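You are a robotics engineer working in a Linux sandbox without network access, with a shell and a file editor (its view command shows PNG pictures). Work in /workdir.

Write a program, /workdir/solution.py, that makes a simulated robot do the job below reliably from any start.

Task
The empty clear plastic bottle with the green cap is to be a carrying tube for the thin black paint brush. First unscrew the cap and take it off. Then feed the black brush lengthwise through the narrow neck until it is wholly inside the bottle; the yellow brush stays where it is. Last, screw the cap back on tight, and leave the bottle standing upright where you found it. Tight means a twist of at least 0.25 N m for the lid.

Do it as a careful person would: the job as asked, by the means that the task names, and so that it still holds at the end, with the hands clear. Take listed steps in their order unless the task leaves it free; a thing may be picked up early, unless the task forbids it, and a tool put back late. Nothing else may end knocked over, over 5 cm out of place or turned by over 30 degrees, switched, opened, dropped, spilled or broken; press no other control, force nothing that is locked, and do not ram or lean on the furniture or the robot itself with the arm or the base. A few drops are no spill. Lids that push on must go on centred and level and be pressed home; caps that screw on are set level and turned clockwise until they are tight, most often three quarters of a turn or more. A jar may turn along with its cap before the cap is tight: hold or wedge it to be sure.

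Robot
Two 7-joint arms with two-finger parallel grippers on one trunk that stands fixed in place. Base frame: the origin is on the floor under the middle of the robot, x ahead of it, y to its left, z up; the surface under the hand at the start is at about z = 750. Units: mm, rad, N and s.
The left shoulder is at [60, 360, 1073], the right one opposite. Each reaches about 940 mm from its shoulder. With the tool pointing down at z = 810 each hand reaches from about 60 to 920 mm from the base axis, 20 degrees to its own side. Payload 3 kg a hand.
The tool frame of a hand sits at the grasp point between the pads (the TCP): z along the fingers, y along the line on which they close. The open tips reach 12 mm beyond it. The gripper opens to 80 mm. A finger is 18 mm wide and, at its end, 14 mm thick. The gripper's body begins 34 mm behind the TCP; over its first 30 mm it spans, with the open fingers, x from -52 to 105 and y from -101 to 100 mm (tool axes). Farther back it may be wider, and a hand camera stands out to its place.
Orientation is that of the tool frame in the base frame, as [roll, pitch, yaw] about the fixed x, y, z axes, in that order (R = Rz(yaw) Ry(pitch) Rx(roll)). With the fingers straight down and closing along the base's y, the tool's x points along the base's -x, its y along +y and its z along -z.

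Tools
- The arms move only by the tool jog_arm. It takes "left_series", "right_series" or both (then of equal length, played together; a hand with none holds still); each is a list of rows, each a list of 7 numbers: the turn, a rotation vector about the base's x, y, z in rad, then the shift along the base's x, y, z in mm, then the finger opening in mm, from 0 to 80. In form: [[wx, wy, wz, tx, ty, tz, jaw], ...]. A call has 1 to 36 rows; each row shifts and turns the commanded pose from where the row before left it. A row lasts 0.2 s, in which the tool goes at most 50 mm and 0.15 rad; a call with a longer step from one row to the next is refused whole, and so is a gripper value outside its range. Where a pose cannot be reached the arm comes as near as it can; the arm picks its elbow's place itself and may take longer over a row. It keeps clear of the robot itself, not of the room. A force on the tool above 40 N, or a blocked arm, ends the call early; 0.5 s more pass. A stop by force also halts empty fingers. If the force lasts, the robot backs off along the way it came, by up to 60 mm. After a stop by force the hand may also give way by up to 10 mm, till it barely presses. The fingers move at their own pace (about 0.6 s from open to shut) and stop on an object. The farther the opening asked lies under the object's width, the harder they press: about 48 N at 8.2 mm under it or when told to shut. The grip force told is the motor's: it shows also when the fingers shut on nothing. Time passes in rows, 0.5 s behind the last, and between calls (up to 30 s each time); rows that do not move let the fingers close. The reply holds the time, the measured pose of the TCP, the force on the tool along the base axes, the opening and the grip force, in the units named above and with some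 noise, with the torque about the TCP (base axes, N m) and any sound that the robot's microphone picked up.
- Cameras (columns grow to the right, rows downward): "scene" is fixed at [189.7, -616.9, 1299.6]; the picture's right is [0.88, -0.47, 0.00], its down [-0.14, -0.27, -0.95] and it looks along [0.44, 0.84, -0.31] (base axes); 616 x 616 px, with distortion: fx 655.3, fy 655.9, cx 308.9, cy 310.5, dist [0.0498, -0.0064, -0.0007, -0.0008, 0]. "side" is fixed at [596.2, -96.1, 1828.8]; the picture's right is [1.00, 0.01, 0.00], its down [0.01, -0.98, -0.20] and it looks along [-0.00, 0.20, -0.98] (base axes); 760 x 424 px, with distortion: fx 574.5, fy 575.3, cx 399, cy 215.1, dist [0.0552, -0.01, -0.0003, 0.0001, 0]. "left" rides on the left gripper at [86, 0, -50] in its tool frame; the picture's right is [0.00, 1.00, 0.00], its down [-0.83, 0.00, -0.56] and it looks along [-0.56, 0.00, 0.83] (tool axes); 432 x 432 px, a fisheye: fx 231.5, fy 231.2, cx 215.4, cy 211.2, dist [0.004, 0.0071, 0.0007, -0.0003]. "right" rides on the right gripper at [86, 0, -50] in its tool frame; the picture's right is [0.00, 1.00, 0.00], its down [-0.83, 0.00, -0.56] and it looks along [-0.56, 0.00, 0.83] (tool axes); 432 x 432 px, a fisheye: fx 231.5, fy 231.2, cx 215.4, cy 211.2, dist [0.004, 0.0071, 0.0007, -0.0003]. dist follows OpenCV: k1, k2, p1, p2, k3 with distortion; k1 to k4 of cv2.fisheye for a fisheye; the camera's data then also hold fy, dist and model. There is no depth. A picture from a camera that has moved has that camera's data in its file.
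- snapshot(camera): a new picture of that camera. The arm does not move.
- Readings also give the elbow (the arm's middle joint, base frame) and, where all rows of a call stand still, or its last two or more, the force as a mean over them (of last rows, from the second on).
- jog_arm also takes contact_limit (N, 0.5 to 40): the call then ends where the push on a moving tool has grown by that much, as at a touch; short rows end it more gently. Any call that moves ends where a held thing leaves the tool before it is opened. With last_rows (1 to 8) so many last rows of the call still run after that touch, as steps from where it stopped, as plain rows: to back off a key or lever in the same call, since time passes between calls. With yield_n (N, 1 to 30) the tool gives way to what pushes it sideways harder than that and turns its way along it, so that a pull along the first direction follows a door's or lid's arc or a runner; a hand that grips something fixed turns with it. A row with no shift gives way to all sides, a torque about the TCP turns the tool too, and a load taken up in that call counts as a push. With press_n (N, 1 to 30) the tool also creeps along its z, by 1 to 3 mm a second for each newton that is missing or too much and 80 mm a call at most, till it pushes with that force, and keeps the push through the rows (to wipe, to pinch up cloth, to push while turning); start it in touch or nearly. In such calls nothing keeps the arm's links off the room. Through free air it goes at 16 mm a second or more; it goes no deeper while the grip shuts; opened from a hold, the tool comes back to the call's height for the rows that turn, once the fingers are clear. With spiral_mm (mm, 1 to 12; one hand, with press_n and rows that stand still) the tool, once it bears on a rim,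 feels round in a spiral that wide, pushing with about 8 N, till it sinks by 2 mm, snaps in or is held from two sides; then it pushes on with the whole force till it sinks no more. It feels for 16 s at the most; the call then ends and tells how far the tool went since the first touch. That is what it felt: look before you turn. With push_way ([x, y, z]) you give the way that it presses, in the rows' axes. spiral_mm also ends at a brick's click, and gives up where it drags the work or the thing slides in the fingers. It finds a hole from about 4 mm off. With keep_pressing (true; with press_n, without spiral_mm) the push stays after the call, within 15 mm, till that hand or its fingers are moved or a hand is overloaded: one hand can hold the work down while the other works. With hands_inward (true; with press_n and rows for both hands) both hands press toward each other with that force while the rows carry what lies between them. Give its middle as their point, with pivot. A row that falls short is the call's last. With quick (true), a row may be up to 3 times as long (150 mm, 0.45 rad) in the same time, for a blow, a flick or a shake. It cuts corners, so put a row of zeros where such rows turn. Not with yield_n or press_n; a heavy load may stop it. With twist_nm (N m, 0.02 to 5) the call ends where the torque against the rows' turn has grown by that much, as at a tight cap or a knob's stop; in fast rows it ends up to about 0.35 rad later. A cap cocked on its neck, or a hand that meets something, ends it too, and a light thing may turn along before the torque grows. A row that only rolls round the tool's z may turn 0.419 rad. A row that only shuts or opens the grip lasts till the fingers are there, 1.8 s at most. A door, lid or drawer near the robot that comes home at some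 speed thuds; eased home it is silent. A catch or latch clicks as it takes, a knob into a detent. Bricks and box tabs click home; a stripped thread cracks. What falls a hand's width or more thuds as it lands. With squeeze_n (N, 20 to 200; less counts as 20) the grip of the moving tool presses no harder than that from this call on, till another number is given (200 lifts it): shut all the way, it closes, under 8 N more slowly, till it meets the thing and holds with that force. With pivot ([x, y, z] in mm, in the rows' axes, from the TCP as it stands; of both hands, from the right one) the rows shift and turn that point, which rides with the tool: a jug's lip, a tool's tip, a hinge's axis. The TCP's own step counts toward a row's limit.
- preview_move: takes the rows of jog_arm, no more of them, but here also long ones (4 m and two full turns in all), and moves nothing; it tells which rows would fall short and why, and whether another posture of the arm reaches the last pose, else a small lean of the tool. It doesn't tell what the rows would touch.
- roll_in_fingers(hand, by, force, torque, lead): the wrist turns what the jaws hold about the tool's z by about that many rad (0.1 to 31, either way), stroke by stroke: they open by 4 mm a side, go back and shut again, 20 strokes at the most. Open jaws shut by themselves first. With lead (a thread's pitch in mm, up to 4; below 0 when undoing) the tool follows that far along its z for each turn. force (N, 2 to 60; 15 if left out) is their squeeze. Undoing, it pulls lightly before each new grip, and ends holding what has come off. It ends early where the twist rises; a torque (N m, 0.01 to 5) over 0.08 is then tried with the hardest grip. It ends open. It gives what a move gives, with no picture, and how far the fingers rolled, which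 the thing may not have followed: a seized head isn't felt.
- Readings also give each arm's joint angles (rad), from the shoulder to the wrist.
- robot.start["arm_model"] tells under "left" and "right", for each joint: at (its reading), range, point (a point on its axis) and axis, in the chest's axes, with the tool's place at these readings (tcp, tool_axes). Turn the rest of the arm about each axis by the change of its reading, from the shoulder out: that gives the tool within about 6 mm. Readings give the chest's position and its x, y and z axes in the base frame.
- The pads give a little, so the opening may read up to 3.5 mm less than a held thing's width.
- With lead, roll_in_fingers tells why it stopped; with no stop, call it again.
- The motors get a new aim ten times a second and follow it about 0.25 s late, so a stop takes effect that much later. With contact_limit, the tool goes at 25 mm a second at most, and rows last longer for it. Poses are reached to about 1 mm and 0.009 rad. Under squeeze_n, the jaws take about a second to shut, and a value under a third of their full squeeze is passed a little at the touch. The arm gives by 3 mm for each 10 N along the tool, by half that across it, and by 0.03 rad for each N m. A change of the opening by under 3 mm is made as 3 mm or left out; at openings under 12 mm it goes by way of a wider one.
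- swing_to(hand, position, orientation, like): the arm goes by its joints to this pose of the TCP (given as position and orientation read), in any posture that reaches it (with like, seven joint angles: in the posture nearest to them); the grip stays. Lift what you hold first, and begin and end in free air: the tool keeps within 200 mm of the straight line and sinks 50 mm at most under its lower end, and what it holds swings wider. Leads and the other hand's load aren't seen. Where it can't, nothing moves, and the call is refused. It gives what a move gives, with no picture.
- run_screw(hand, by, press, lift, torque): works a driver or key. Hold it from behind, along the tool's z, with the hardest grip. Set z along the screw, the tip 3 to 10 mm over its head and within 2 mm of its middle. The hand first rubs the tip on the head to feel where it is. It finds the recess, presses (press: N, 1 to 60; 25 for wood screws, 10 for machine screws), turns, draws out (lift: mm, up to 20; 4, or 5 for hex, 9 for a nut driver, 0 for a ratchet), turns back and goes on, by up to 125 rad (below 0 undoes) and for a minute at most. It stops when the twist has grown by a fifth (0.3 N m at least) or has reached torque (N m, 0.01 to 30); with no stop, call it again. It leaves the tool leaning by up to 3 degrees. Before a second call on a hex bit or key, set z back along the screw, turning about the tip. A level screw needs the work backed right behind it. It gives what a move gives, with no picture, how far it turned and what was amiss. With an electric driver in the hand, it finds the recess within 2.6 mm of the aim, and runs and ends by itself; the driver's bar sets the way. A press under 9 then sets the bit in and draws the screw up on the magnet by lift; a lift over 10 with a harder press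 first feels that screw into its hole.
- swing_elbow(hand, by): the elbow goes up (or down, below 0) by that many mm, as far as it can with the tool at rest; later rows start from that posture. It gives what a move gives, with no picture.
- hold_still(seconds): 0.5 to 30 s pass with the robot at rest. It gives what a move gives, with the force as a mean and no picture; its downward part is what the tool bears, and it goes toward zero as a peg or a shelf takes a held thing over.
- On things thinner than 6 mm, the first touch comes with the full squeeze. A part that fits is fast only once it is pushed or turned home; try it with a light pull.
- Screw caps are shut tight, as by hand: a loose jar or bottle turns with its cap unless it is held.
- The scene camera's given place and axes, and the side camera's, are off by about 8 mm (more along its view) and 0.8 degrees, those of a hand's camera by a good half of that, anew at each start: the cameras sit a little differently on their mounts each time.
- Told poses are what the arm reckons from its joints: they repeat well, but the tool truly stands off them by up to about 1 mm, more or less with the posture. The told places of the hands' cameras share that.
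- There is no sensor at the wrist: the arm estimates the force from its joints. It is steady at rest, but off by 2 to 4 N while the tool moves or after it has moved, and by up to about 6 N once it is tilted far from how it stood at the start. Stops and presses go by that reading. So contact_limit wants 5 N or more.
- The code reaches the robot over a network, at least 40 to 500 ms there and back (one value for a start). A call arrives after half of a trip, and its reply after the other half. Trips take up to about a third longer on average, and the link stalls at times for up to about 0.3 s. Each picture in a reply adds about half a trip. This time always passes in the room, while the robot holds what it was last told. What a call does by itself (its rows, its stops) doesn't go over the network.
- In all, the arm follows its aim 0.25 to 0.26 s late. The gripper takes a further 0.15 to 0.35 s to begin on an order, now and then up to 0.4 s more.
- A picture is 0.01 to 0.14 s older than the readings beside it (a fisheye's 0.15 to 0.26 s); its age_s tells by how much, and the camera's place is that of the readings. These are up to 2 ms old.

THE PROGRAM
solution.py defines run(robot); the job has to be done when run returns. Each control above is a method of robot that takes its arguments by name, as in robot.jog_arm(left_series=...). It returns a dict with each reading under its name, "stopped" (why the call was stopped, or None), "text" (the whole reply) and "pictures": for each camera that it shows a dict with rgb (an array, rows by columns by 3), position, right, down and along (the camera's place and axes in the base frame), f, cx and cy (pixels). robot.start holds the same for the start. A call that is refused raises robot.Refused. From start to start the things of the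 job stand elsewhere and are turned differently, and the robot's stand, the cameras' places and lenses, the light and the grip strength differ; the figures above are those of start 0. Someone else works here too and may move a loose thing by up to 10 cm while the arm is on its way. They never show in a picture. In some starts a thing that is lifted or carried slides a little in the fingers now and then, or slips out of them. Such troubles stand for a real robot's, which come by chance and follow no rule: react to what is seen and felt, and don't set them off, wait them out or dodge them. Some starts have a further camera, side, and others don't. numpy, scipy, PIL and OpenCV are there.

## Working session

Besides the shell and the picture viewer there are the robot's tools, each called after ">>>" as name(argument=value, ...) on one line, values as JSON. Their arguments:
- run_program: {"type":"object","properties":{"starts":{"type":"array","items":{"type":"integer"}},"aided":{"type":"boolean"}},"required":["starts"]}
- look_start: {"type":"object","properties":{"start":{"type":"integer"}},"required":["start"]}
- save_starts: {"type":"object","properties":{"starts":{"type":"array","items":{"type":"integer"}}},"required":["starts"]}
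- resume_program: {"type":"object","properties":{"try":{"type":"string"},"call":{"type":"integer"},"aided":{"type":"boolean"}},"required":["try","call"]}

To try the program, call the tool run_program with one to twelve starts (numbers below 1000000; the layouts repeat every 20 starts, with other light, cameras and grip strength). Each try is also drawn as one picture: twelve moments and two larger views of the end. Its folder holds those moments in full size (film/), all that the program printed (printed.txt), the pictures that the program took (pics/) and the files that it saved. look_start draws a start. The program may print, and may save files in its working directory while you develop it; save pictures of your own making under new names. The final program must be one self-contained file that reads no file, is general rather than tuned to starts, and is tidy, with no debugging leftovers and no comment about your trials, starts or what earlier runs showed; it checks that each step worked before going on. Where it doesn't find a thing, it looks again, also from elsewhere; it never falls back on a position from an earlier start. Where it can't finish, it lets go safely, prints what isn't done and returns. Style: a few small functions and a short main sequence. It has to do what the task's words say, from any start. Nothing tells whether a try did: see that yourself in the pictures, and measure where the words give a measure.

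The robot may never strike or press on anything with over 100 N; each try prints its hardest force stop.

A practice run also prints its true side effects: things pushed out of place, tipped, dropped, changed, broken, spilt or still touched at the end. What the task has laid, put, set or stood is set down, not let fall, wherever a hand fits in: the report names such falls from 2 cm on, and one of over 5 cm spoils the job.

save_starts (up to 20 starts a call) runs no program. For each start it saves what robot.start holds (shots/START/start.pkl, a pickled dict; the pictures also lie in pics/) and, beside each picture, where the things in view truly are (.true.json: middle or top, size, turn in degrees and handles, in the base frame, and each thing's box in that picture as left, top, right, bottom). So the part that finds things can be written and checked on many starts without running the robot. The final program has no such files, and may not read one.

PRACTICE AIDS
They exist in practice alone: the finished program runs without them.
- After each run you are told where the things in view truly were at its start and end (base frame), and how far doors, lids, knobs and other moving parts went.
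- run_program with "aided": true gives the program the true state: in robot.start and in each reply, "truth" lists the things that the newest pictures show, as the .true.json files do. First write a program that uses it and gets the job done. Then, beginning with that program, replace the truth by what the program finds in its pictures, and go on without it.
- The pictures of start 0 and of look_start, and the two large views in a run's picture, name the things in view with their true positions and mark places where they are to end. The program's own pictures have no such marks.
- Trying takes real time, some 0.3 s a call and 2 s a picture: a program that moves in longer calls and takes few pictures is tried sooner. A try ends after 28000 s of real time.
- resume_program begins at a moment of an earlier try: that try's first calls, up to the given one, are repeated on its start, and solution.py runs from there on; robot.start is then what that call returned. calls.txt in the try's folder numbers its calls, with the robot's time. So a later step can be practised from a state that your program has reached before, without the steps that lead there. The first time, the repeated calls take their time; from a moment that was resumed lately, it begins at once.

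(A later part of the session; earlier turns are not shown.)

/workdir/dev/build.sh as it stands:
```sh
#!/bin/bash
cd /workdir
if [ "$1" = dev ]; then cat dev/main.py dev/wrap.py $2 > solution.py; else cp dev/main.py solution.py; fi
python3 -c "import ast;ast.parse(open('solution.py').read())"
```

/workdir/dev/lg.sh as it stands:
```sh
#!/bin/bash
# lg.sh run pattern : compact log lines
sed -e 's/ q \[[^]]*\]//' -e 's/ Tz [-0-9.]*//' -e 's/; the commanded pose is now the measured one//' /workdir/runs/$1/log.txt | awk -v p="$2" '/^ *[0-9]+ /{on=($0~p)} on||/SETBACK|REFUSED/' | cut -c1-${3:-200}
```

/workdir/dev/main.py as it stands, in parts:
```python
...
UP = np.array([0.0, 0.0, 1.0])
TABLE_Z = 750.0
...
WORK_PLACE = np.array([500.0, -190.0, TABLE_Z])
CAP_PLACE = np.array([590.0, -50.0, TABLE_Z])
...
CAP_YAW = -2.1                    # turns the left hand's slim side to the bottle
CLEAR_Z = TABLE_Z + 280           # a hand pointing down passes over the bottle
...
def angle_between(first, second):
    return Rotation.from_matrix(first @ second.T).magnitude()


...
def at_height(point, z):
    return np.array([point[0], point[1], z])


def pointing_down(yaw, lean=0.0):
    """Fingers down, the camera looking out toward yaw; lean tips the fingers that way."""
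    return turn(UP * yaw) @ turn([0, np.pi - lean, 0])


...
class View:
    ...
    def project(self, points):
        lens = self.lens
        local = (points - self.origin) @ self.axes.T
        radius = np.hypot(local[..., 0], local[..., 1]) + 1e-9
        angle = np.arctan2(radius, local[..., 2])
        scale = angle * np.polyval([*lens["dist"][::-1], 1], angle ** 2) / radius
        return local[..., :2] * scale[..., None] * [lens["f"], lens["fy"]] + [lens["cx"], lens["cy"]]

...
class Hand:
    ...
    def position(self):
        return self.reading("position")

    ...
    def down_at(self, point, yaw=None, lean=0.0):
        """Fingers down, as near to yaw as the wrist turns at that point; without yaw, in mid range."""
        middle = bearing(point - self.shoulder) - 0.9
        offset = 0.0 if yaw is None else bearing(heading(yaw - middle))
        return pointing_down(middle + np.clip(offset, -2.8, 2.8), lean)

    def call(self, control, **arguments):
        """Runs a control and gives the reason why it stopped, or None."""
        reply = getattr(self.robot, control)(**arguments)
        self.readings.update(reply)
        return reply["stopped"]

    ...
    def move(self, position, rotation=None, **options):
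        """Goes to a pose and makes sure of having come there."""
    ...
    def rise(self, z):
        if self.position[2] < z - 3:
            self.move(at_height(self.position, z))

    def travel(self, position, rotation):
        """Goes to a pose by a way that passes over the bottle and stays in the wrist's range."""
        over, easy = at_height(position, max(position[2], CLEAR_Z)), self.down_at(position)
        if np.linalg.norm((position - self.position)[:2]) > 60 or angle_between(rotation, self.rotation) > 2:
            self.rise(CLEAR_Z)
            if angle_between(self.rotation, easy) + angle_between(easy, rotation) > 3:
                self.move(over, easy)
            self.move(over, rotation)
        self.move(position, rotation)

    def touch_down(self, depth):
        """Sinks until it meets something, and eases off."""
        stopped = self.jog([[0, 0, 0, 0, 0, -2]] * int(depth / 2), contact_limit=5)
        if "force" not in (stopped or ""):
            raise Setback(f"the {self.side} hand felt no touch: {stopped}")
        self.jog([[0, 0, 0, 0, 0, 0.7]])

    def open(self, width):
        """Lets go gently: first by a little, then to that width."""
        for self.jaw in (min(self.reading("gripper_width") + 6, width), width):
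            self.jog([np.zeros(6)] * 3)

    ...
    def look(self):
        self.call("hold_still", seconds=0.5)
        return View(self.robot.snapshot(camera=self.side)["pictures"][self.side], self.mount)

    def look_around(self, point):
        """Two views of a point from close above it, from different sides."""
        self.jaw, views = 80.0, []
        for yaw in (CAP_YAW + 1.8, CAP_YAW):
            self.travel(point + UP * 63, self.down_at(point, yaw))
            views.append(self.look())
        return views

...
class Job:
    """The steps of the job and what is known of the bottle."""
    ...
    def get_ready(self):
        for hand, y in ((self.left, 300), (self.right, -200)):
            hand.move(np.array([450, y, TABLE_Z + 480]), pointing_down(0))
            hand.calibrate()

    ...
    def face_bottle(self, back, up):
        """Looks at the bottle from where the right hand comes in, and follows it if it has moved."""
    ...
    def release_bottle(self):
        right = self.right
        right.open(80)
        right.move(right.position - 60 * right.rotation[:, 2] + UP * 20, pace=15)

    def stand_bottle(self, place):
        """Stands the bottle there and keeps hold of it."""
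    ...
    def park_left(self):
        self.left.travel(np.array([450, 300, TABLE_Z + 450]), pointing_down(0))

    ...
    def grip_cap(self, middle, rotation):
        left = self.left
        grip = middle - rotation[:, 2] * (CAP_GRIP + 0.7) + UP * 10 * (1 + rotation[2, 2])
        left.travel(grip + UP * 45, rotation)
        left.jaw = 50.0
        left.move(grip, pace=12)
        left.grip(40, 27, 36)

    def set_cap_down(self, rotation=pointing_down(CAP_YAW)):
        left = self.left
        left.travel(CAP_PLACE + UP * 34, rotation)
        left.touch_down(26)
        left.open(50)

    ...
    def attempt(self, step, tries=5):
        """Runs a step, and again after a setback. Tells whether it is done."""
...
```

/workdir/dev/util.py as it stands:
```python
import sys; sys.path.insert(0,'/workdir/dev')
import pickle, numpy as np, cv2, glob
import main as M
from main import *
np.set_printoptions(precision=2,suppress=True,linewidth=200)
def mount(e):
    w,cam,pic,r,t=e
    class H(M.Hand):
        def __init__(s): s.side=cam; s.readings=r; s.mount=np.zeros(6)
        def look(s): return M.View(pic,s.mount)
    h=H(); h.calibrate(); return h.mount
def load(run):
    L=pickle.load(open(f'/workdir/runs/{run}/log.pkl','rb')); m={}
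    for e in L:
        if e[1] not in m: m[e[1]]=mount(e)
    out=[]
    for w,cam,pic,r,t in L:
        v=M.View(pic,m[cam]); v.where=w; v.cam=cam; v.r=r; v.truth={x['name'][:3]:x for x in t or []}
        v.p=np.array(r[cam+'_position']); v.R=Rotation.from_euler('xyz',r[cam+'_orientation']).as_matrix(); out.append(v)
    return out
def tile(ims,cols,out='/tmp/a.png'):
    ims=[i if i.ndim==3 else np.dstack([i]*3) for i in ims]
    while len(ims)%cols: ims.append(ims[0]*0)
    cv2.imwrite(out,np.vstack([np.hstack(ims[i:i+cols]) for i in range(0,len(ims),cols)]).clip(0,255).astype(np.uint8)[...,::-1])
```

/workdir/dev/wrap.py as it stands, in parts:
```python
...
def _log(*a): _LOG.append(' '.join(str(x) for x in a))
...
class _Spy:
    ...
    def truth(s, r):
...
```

```bash
cd /workdir && for s in 22 39; do echo == $s; dev/lg.sh 013_start$s 'unscrew|set_cap' 220 | sed 's/take_cap_off.//' | head -12; done; for s in 27 34; do echo == $s; dev/lg.sh 013_start$s 'grip_cap|set_cap' 220 | sed 's/take_cap_off.//; s/STOP stopped in row.*force.*/STOP/' | grep -E "^ *[0-9]+ t" | tail -13; done; echo; dev/lg.sh 012_start22 'unscrew|set_cap' 220 | sed 's/attempt.take_cap_off.//' | head -9
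```

```text
== 22
 31 t48 unscrew_cap jog_ L [500.5, -188.4, 1005.6] w 50.2 F [0.8, 1.3, 0.6]   
 32 t50 unscrew_cap jog_ L [500.6, -188.8, 986.4] w 50.2 F [0.0, 0.1, 2.3]   
 33 t52 unscrew_cap jog_ L [500.7, -188.8, 986.4] w 30.7 F [-0.1, 0.1, 2.4] {'squeeze_n': 40}  
 34 t83 unscrew_cap roll L [499.7, -189.0, 995.4] w 31.0 F [0.1, 1.9, 0.1] {'by': -25, 'force': 30, 'lead': -3} ['fingers rolled: -6.301', 'strokes: 4'] STOP it has come off its thread and is still held
 35 t84 unscrew_cap jog_ L [499.6, -188.5, 1015.5] w 30.7 F [-0.1, 0.8, -1.3] {'contact_limit': 10}  
 36 t85 set_cap_down jog_ L [499.5, -188.9, 1029.6] w 30.7 F [0.7, 0.3, -1.8]   
 37 t90 set_cap_down jog_ L [577.4, -69.5, 1029.7] w 4.3 F [0.8, 0.0, -0.5]  ['heard: thud'] STOP stopped in row 22 (left hand): the held thing left the tool
SETBACK the left hand was stopped: stopped in row 22 (left hand): the held thing left the tool
Traceback (most recent call last):
  File "solution.py", line 737, in run
    try: _run(_Spy(robot))
         ~~~~^^^^^^^^^^^^^
== 39
 31 t48 unscrew_cap jog_ L [499.2, -189.5, 1005.4] w 49.9 F [-0.8, -0.2, -1.3]   
 32 t50 unscrew_cap jog_ L [499.4, -189.8, 984.5] w 49.9 F [1.0, -1.0, 0.3]   
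 33 t51 unscrew_cap jog_ L [499.4, -189.9, 984.5] w 30.7 F [1.0, -0.9, 0.4] {'squeeze_n': 40}  
 34 t82 unscrew_cap roll L [498.3, -189.3, 993.2] w 31.0 F [2.1, -0.4, 0.1] {'by': -25, 'force': 30, 'lead': -3} ['fingers rolled: -6.126', 'strokes: 4'] STOP it has come off its thread and is still held
 35 t83 unscrew_cap jog_ L [498.3, -189.3, 1013.5] w 30.7 F [-1.1, 1.2, 0.5] {'contact_limit': 10}  
 36 t84 set_cap_down jog_ L [498.0, -189.2, 1029.4] w 30.7 F [-0.7, 0.8, -0.6]   
 37 t91 set_cap_down jog_ L [589.7, -50.5, 1030.3] w 30.7 F [-1.0, -0.9, -1.4]   
 38 t93 set_cap_down jog_ L [590.3, -49.7, 865.3] w 0.0 F [-0.9, 0.0, 1.6]  ['heard: thud'] STOP stopped in row 7 (left hand): the held thing left the tool
SETBACK the left hand was stopped: stopped in row 7 (left hand): the held thing left the tool
Traceback (most recent call last):
  File "solution.py", line 737, in run
    try: _run(_Spy(robot))
== 27
 38 t95 set_cap_down jog_ L [589.9, -50.1, 783.4] w 30.4 F [0.7, -0.3, -0.1]   
 39 t98 set_cap_down jog_ L [590.7, -50.2, 763.9] w 30.4 F [0.9, -0.2, -0.6] {'contact_limit': 5}  STOP
 40 t99 set_cap_down jog_ L [590.7, -50.2, 763.9] w 30.4 F [0.8, 0.0, -0.6]   
 41 t101 set_cap_down jog_ L [590.2, -50.1, 764.1] w 36.3 F [0.6, -0.3, -1.5]   
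 42 t102 set_cap_down jog_ L [590.2, -50.1, 764.1] w 50.4 F [0.5, -0.3, -1.5]   
 73 t162 grip_cap jog_ L [588.2, -47.5, 1030.3] w 80.1 F [0.3, -0.4, -2.0]   
 74 t168 grip_cap jog_ L [586.0, -45.5, 1030.7] w 80.1 F [0.7, 0.3, -0.9]   
 75 t171 grip_cap jog_ L [585.7, -44.8, 1029.8] w 80.1 F [0.2, -0.1, -0.9]   
 76 t173 grip_cap jog_ L [586.0, -45.7, 809.7] w 80.1 F [0.1, -0.7, -0.8]   
 77 t175 grip_cap jog_ L [586.3, -44.5, 765.9] w 49.9 F [0.2, -0.5, -0.2]   
 78 t177 grip_cap jog_ L [586.3, -44.4, 765.9] w 30.8 F [0.3, -0.6, -0.3] {'squeeze_n': 40}  
 79 t179 set_cap_down jog_ L [586.2, -43.8, 1029.8] w 30.6 F [0.6, -0.3, -0.4]   
 80 t182 set_cap_down jog_ L [590.3, -49.8, 1029.7] w 20.7 F [-0.4, 0.0, -1.8]  ['heard: thud'] STOP stopped in row 9 (left hand): the held thing left the tool
== 34
 41 t106 set_cap_down jog_ L [589.7, -50.4, 769.1] w 30.4 F [0.1, 1.0, 0.7]   
 42 t108 set_cap_down jog_ L [589.8, -50.6, 769.1] w 36.4 F [0.4, 1.1, 0.7]   
 43 t110 set_cap_down jog_ L [589.8, -50.6, 769.1] w 50.4 F [0.0, 1.2, 0.8]   
 74 t173 grip_cap jog_ L [588.9, -50.8, 1029.8] w 80.1 F [0.3, 1.6, -0.1]   
 75 t179 grip_cap jog_ L [586.8, -48.4, 1030.1] w 80.1 F [-0.8, 2.0, 0.2]   
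 76 t182 grip_cap jog_ L [586.6, -47.7, 1030.6] w 80.1 F [-1.9, 0.4, 0.0]   
 77 t184 grip_cap jog_ L [587.6, -48.1, 810.0] w 80.1 F [-1.9, 0.1, 0.9]   
 78 t186 grip_cap jog_ L [586.7, -47.7, 765.9] w 52.0 F [-3.0, 0.5, 0.9]   
 79 t188 grip_cap jog_ L [586.8, -47.7, 766.0] w 30.7 F [-3.2, 0.7, 1.0] {'squeeze_n': 40}  
 80 t191 set_cap_down jog_ L [586.9, -47.5, 1029.3] w 30.7 F [-2.0, 0.2, -1.8]   
 81 t193 set_cap_down jog_ L [590.0, -50.2, 1030.1] w 30.7 F [0.1, 2.3, -0.7]   
 82 t200 set_cap_down jog_ L [590.3, -50.0, 1030.4] w 30.7 F [-2.4, -0.4, -0.1]   
 83 t202 set_cap_down jog_ L [589.9, -50.3, 894.2] w 0.0 F [-3.4, -0.4, 0.5]  ['heard: thud'] STOP stopped in row 6 (left hand): the held thing left the tool

 30 t44 unscrew_cap jog_ L [499.0, -189.4, 1006.0] w 50.2 F [1.5, 1.0, 0.6]   
 31 t46 unscrew_cap jog_ L [498.5, -188.9, 986.8] w 50.2 F [0.2, 0.7, 0.9]   
 32 t47 unscrew_cap jog_ L [498.6, -188.9, 986.4] w 30.7 F [0.3, 0.7, 1.1] {'squeeze_n': 40}  
 33 t78 unscrew_cap roll L [498.3, -188.7, 995.3] w 31.0 F [0.3, 0.0, -0.8] {'by': -25, 'force': 30, 'lead': -3} ['fingers rolled: -6.126', 'strokes: 4'] STOP it has come off its thread and is still 
 34 t79 unscrew_cap jog_ L [498.2, -188.8, 1015.0] w 30.7 F [0.2, 0.6, -0.1] {'contact_limit': 10}  
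 35 t80 set_cap_down jog_ L [498.8, -188.6, 1029.6] w 30.7 F [0.4, 1.7, -0.4]   
 36 t87 set_cap_down jog_ L [589.4, -49.8, 1029.3] w 30.7 F [0.2, -0.9, 0.4]   
 37 t89 set_cap_down jog_ L [589.7, -49.9, 784.4] w 30.7 F [0.5, 1.1, 0.7]   
 38 t92 set_cap_down jog_ L [590.8, -50.3, 765.1] w 30.7 F [0.8, 0.5, 2.4] {'contact_limit': 5}  STOP stopped in row 12 (left hand): the force on the tool changed by as much as was asked; the command
```

```bash
cd /workdir
python3 - <<'EOF'
p='dev/main.py'; s=open(p).read()
def between(a,b,new):
    global s
    i=s.index(a); j=s.index(b,i); s=s[:i]+new+s[j:]
between('    def travel(','    def touch_down','''    def travel(self, position, rotation):
        """Goes to a pose by a way that passes over the bottle and stays in the wrist's range."""
        far = np.linalg.norm((position - self.position)[:2]) > 60
        if far or angle_between(rotation, self.rotation) > 2:
            z = CLEAR_Z if far else TABLE_Z + 80
            over, easy = at_height(position, max(position[2], z)), self.down_at(position)
            self.rise(z)
            if angle_between(self.rotation, easy) + angle_between(easy, rotation) > 3:
                self.move(over, easy)
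            self.move(over, rotation)
        self.move(position, rotation)

''')
open(p,'w').write(s)
EOF
cat > dev/x_drop.py <<'EOF'

def _run(robot):
    job = Job(robot); left = job.left
    job.get_ready(); job.attempt(job.take_cap_off); job.park_left()
    job.attempt(lambda: job.stand_bottle(np.array([330., -410, 750])))
    def lid():
        left.call("hold_still", seconds=.5)
        t = [t for t in robot.snapshot(camera='left')['truth'] if t['name']=='lid'][0]
        _log('LID', t)
        return np.array(t['centre'], float), t['tilt'], t['yaw']
    c = CAP_PLACE + UP*7.5
    for k in range(5):
      try:
        left.jaw = 80.
        left.travel(at_height(c, CLEAR_Z), pointing_down(CAP_YAW)); c, tilt, yaw = lid()
        left.look_around(c)
        for a in (-3.3, -4.2):
            left.travel(c + UP*63, left.down_at(c, a)); left.look()
        if k == 4: break
        if 45 < tilt < 135:
            if np.linalg.norm((c - CAP_PLACE)[:2]) < 15:
                job.grip_cap(c, pointing_down(1.3, .55))
            else:
                job.grip_cap(c, left.down_at(c, np.radians(yaw) + np.pi / 2))
        else:
            job.grip_cap(c, pointing_down(-1., .55))
        job.set_cap_down(pointing_down(1.3, -1.0))
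      except Setback: left.call("hold_still", seconds=2)
    job.park_left()
    for k in range(3):
      try: job.stand_bottle(WORK_PLACE + [40*k-100, -30*k, 0]); job.release_bottle(); job.face_bottle(130, 300)
      except Setback: pass
EOF
dev/build.sh dev dev/x_drop.py
```

```text
(no output)
```

>>> run_program(starts=[22,27,34,39,21,29], aided=true)

```text
start 22: the program ran to its end; ended at 253 s after 123 calls; force stops 0; side effects: soda was pushed out of place; soda is still touched; picture: runs/014_start22/film.png
truly, at the start (base frame, mm): soda bottle middle [408.0, -231.0, 866.0], turned -144.0 degrees; black paint brush middle [480.0, 100.0, 753.0], turned 180.0 degrees; lid middle [408.0, -231.0, 978.0], turned -144.0 degrees
truly, at the end (base frame, mm): soda bottle middle [330.0, -407.0, 868.0], turned -161.0 degrees; black paint brush middle [480.0, 100.0, 753.0], turned 180.0 degrees; lid middle [594.0, -29.0, 758.0], turned 160.0 degrees; yellow paint brush middle [620.0, 140.0, 753.0], turned 180.0 degrees
~~~~~~~~~~~~^^
  File "solution.py", line 474, in park_left
    self.left.travel(np.array([450, 300, TABLE_Z + 450]), pointing_down(0))
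    ~~~~~~~~~~~~~~~~^^^^^^^^^^^^^^^^^^^^^^^^^^^^^^^^^^^^^^^^^^^^^^^^^^^^^^^
  File "solution.py", line 334, in travel
    self.rise(z)
    ~~~~~~~~~^^^
  File "solution.py", line 326, in rise
    self.move(at_height(self.position, z))
    ~~~~~~~~~^^^^^^^^^^^^^^^^^^^^^^^^^^^^^
  File "solution.py", line 322, in move
    raise Setback(f"the {self.side} hand does not reach {position.round()}")
<run_path>.Setback: the left hand does not reach [ 590.  -51. 1030.]

start 27: the program ran to its end; ended at 254 s after 123 calls; force stops 0; side effects: soda was pushed out of place; soda is still touched; picture: runs/014_start27/film.png
truly, at the start (base frame, mm): soda bottle middle [570.0, -54.0, 866.0], turned 154.0 degrees; black paint brush middle [480.0, 150.0, 753.0], turned -180.0 degrees; lid middle [570.0, -54.0, 978.0], turned 154.0 degrees
truly, at the end (base frame, mm): soda bottle middle [330.0, -410.0, 868.0], turned 151.0 degrees; black paint brush middle [480.0, 150.0, 753.0], turned -180.0 degrees; lid middle [595.0, -28.0, 758.0], turned -150.0 degrees; yellow paint brush middle [620.0, 190.0, 753.0], turned -180.0 degrees
~~~~~~~~~~~~^^
  File "solution.py", line 474, in park_left
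    self.left.travel(np.array([450, 300, TABLE_Z + 450]), pointing_down(0))
    ~~~~~~~~~~~~~~~~^^^^^^^^^^^^^^^^^^^^^^^^^^^^^^^^^^^^^^^^^^^^^^^^^^^^^^^
  File "solution.py", line 334, in travel
    self.rise(z)
    ~~~~~~~~~^^^
  File "solution.py", line 326, in rise
    self.move(at_height(self.position, z))
    ~~~~~~~~~^^^^^^^^^^^^^^^^^^^^^^^^^^^^^
  File "solution.py", line 322, in move
    raise Setback(f"the {self.side} hand does not reach {position.round()}")
<run_path>.Setback: the left hand does not reach [ 589.  -52. 1030.]

start 34: the program ran to its end; ended at 257 s after 117 calls; force stops 0; side effects: soda was pushed out of place; soda is still touched; picture: runs/014_start34/film.png
truly, at the start (base frame, mm): soda bottle middle [462.0, -309.0, 866.0], turned -141.0 degrees; black paint brush middle [480.0, 100.0, 753.0], turned -180.0 degrees; lid middle [462.0, -309.0, 978.0], turned -141.0 degrees
truly, at the end (base frame, mm): soda bottle middle [330.0, -410.0, 868.0], turned -150.0 degrees; black paint brush middle [480.0, 100.0, 753.0], turned -180.0 degrees; lid middle [592.0, -33.0, 758.0], turned 155.0 degrees; yellow paint brush middle [620.0, 140.0, 753.0], turned -180.0 degrees
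take_cap_off: the left hand was stopped: stopped in row 29 (left hand): the held thing left the tool; the commanded pose is now the measured one
~~~~~~~~~~~~^^
  File "solution.py", line 474, in park_left
    self.left.travel(np.array([450, 300, TABLE_Z + 450]), pointing_down(0))
    ~~~~~~~~~~~~~~~~^^^^^^^^^^^^^^^^^^^^^^^^^^^^^^^^^^^^^^^^^^^^^^^^^^^^^^^
  File "solution.py", line 334, in travel
    self.rise(z)
    ~~~~~~~~~^^^
  File "solution.py", line 326, in rise
    self.move(at_height(self.position, z))
    ~~~~~~~~~^^^^^^^^^^^^^^^^^^^^^^^^^^^^^
  File "solution.py", line 322, in move
    raise Setback(f"the {self.side} hand does not reach {position.round()}")
<run_path>.Setback: the left hand does not reach [ 586.  -52. 1030.]

start 39: the program ran to its end; ended at 248 s after 119 calls; force stops 0; side effects: soda was pushed out of place; soda is still touched; picture: runs/014_start39/film.png
truly, at the start (base frame, mm): soda bottle middle [357.0, -121.0, 866.0], turned 154.0 degrees; black paint brush middle [480.0, 150.0, 753.0], turned -180.0 degrees; lid middle [357.0, -121.0, 978.0], turned 154.0 degrees
truly, at the end (base frame, mm): soda bottle middle [330.0, -410.0, 868.0], turned 114.0 degrees; black paint brush middle [480.0, 150.0, 753.0], turned -180.0 degrees; lid middle [596.0, -41.0, 758.0], turned -111.0 degrees; yellow paint brush middle [620.0, 190.0, 753.0], turned -180.0 degrees
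take_cap_off: the left hand was stopped: stopped in row 10 (left hand): the held thing left the tool; the commanded pose is now the measured one
~~~~~~~~~~~~^^
  File "solution.py", line 474, in park_left
    self.left.travel(np.array([450, 300, TABLE_Z + 450]), pointing_down(0))
    ~~~~~~~~~~~~~~~~^^^^^^^^^^^^^^^^^^^^^^^^^^^^^^^^^^^^^^^^^^^^^^^^^^^^^^^
  File "solution.py", line 334, in travel
    self.rise(z)
    ~~~~~~~~~^^^
  File "solution.py", line 326, in rise
    self.move(at_height(self.position, z))
    ~~~~~~~~~^^^^^^^^^^^^^^^^^^^^^^^^^^^^^
  File "solution.py", line 322, in move
    raise Setback(f"the {self.side} hand does not reach {position.round()}")
<run_path>.Setback: the left hand does not reach [ 589.  -52. 1030.]

start 21: the program ran to its end; ended at 264 s after 122 calls; force stops 0; side effects: soda was pushed out of place; soda is still touched; picture: runs/014_start21/film.png
truly, at the start (base frame, mm): soda bottle middle [679.0, -210.0, 866.0], turned -180.0 degrees; black paint brush middle [480.0, 200.0, 753.0], turned 180.0 degrees; lid middle [679.0, -210.0, 978.0], turned -180.0 degrees
truly, at the end (base frame, mm): soda bottle middle [330.0, -410.0, 868.0], turned -159.0 degrees; black paint brush middle [480.0, 200.0, 753.0], turned 180.0 degrees; lid middle [596.0, -30.0, 758.0], turned 165.0 degrees; yellow paint brush middle [620.0, 240.0, 753.0], turned 180.0 degrees
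~~~~~~~~~~~~^^
  File "solution.py", line 474, in park_left
    self.left.travel(np.array([450, 300, TABLE_Z + 450]), pointing_down(0))
    ~~~~~~~~~~~~~~~~^^^^^^^^^^^^^^^^^^^^^^^^^^^^^^^^^^^^^^^^^^^^^^^^^^^^^^^
  File "solution.py", line 334, in travel
    self.rise(z)
    ~~~~~~~~~^^^
  File "solution.py", line 326, in rise
    self.move(at_height(self.position, z))
    ~~~~~~~~~^^^^^^^^^^^^^^^^^^^^^^^^^^^^^
  File "solution.py", line 322, in move
    raise Setback(f"the {self.side} hand does not reach {position.round()}")
<run_path>.Setback: the left hand does not reach [ 591.  -51. 1030.]

start 29: the program ran to its end; ended at 301 s after 122 calls; force stops 0; side effects: soda was pushed out of place; soda is still touched; picture: runs/014_start29/film.png
truly, at the start (base frame, mm): soda bottle middle [451.0, -34.0, 866.0], turned 62.0 degrees; black paint brush middle [480.0, 150.0, 753.0], turned -180.0 degrees; lid middle [451.0, -34.0, 978.0], turned 62.0 degrees
truly, at the end (base frame, mm): soda bottle middle [330.0, -408.0, 867.0], turned 39.0 degrees; black paint brush middle [480.0, 150.0, 753.0], turned -180.0 degrees; lid middle [592.0, -47.0, 758.0], turned -37.0 degrees; yellow paint brush middle [620.0, 190.0, 753.0], turned -180.0 degrees
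~~~~~~~~~~~~^^
  File "solution.py", line 474, in park_left
    self.left.travel(np.array([450, 300, TABLE_Z + 450]), pointing_down(0))
    ~~~~~~~~~~~~~~~~^^^^^^^^^^^^^^^^^^^^^^^^^^^^^^^^^^^^^^^^^^^^^^^^^^^^^^^
  File "solution.py", line 334, in travel
    self.rise(z)
    ~~~~~~~~~^^^
  File "solution.py", line 326, in rise
    self.move(at_height(self.position, z))
    ~~~~~~~~~^^^^^^^^^^^^^^^^^^^^^^^^^^^^^
  File "solution.py", line 322, in move
    raise Setback(f"the {self.side} hand does not reach {position.round()}")
<run_path>.Setback: the left hand does not reach [ 589.  -52. 1030.]
```

```bash
cd /workdir && grep -E "^ *[0-9]+ t|LID|SETBACK" runs/014_start21/log.txt | sed -n '54,200p' | sed -e 's/ F \[[^]]*\] Tz [-0-9.]*//' -e 's/STOP stopped in row.*/STOP/' | cut -c1-140 | head -48;  grep -h LID runs/014_start3[49]/log.txt | cut -c1-200
```

```text
 81 t190 set_cap_down jog_ L [590.0, -50.2, 829.7] w 30.5 q [0.2, 0.8, 0.3, 1.8, 1.2, 0.9, 0.8]   
 82 t191 set_cap_down jog_ L [590.2, -50.2, 784.2] w 30.5 q [0.2, 0.9, 0.3, 1.7, 1.2, 0.8, 0.8]   
 83 t194 set_cap_down jog_ L [590.2, -50.3, 770.0] w 30.5 q [0.3, 0.9, 0.3, 1.7, 1.2, 0.9, 0.7] {'contact_limit': 5}  STOP
 84 t195 set_cap_down jog_ L [590.3, -50.2, 770.7] w 30.5 q [0.3, 0.9, 0.3, 1.7, 1.2, 0.9, 0.7]   
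 85 t196 set_cap_down jog_ L [590.3, -50.2, 770.9] w 36.7 q [0.3, 0.9, 0.3, 1.7, 1.2, 0.9, 0.7]   
 86 t198 set_cap_down jog_ L [590.3, -50.2, 770.9] w 49.7 q [0.3, 0.9, 0.3, 1.7, 1.2, 0.9, 0.7]   
 87 t199  jog_ L [589.9, -49.8, 829.8] w 79.7 q [0.2, 0.8, 0.3, 1.8, 1.2, 0.9, 0.8]   
 88 t206  jog_ L [589.7, -50.4, 1030.5] w 79.7 q [0.4, 0.4, 0.3, 1.6, -0.1, 1.1, -0.8]   
 89 t208  jog_ L [590.4, -49.9, 1029.6] w 79.7 q [0.3, 0.4, 0.4, 1.6, -0.2, 1.1, -1.3]   
 90 t209  jog_ L [589.8, -49.6, 1029.9] w 79.7 q [0.3, 0.4, 0.4, 1.6, -0.2, 1.1, -1.3]   
LID {'name': 'lid', 'centre': [589.0, -56.0, 766.0], 'size': [32.0, 32.0, 16.0], 'yaw': 165.0, 'tilt': 90, 'foot_top_z': [750.0, 782.0]}
 93 t215  jog_ L [588.5, -56.0, 829.6] w 79.7 q [0.6, 0.7, 0.1, 1.7, -0.1, 0.7, 0.4]   
 96 t221  jog_ L [589.1, -55.8, 828.6] w 79.7 q [0.3, 0.7, 0.4, 1.7, -0.4, 0.8, -1.2]   
 99 t226  jog_ L [588.6, -56.3, 828.1] w 79.7 q [0.2, 0.8, 0.6, 1.7, -0.6, 0.8, -2.3]   
102 t230  jog_ L [590.0, -55.2, 829.9] w 79.7 q [0.0, 0.9, 0.7, 1.7, -0.7, 0.9, -3.1]   
105 t234 grip_cap jog_ L [588.3, -59.1, 818.5] w 79.7 q [0.1, 1.4, 1.3, 1.3, -1.6, 1.8, -3.6]   
106 t236 grip_cap jog_ L [587.4, -59.4, 773.7] w 49.7 q [0.1, 1.5, 1.2, 1.3, -1.6, 1.8, -3.6]   
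107 t237 grip_cap jog_ L [587.5, -59.3, 773.9] w 30.8 q [0.1, 1.5, 1.2, 1.3, -1.6, 1.8, -3.6] {'squeeze_n': 40}  
108 t240 set_cap_down jog_ L [589.0, -56.3, 776.3] w 30.8 q [-0.2, 1.5, 1.3, 1.5, -1.5, 1.4, -3.6]   
109 t241 set_cap_down jog_ L [588.9, -55.3, 777.4] w 30.8 q [-0.2, 1.5, 1.3, 1.6, -1.5, 1.4, -3.6]   
SETBACK the left hand does not reach [590. -50. 784.]
111 t245  jog_ L [589.2, -55.1, 830.2] w 79.7 q [-0.3, 1.5, 1.5, 1.6, -1.6, 1.5, -3.6]   
112 t247  jog_ L [589.4, -55.1, 830.6] w 79.7 q [-0.3, 1.5, 1.5, 1.6, -1.6, 1.6, -3.6]   
113 t248  jog_ L [589.8, -53.9, 831.5] w 79.7 q [-0.3, 1.5, 1.5, 1.6, -1.6, 1.6, -3.6]   
SETBACK the left hand does not reach [ 589.  -56. 1030.]
115 t252  jog_ L [590.7, -53.3, 832.2] w 79.7 q [-0.3, 1.5, 1.5, 1.6, -1.6, 1.6, -3.6]   
116 t254  jog_ L [590.0, -52.5, 832.2] w 79.7 q [-0.3, 1.5, 1.5, 1.6, -1.6, 1.6, -3.6]   
SETBACK the left hand does not reach [ 589.  -56. 1030.]
118 t258  jog_ L [590.9, -51.9, 833.3] w 79.7 q [-0.3, 1.5, 1.5, 1.6, -1.6, 1.6, -3.6]   
119 t259  jog_ L [591.1, -50.6, 833.3] w 79.7 q [-0.3, 1.5, 1.5, 1.6, -1.6, 1.6, -3.6]   
SETBACK the left hand does not reach [ 589.  -56. 1030.]
121 t263 park_left jog_ L [592.7, -48.7, 873.3] w 79.7 q [-0.3, 1.5, 1.5, 1.6, -1.5, 1.6, -3.6]   
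122 t264 park_left jog_ L [592.1, -48.7, 913.1] w 79.7 q [-0.3, 1.5, 1.6, 1.6, -1.6, 1.7, -3.6]   
SETBACK the left hand does not reach [ 591.  -51. 1030.]
LID {'name': 'lid', 'centre': [580.0, -43.0, 758.0], 'size': [32.0, 32.0, 16.0], 'yaw': 68.0, 'tilt': 0, 'foot_top_z': [750.0, 766.0]}
LID {'name': 'lid', 'centre': [586.0, -58.0, 766.0], 'size': [32.0, 32.0, 16.0], 'yaw': 163.0, 'tilt': 89, 'foot_top_z': [744.0, 787.0]}
LID {'name': 'lid', 'centre': [570.0, -41.0, 758.0], 'size': [32.0, 32.0, 16.0], 'yaw': -58.0, 'tilt': 0, 'foot_top_z': [750.0, 766.0]}
LID {'name': 'lid', 'centre': [586.0, -57.0, 766.0], 'size': [32.0, 32.0, 16.0], 'yaw': -16.0, 'tilt': 90, 'foot_top_z': [748.0, 784.0]}
```

```bash
cd /workdir && cat > /tmp/t7.py <<'EOF'
import sys; sys.path.insert(0,'/workdir/dev')
from util import *
ims=[]
for s in (21,34,39,27):
    V=load(f'014_start{s}')
    for i,v in enumerate(V):
        if v.where=='' and v.cam=='left' and 'lid' in v.truth and v.p[2]<900:
            c=np.array(v.truth['lid']['centre'],float); u,w=v.project(c).round().astype(int)
            ims.append(cv2.resize(v.rgb[w-38:w+38,u-38:u+38],None,fx=2,fy=2,interpolation=cv2.INTER_CUBIC))
tile(ims,8)
EOF
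python3 /tmp/t7.py
```

```text
(no output)
```

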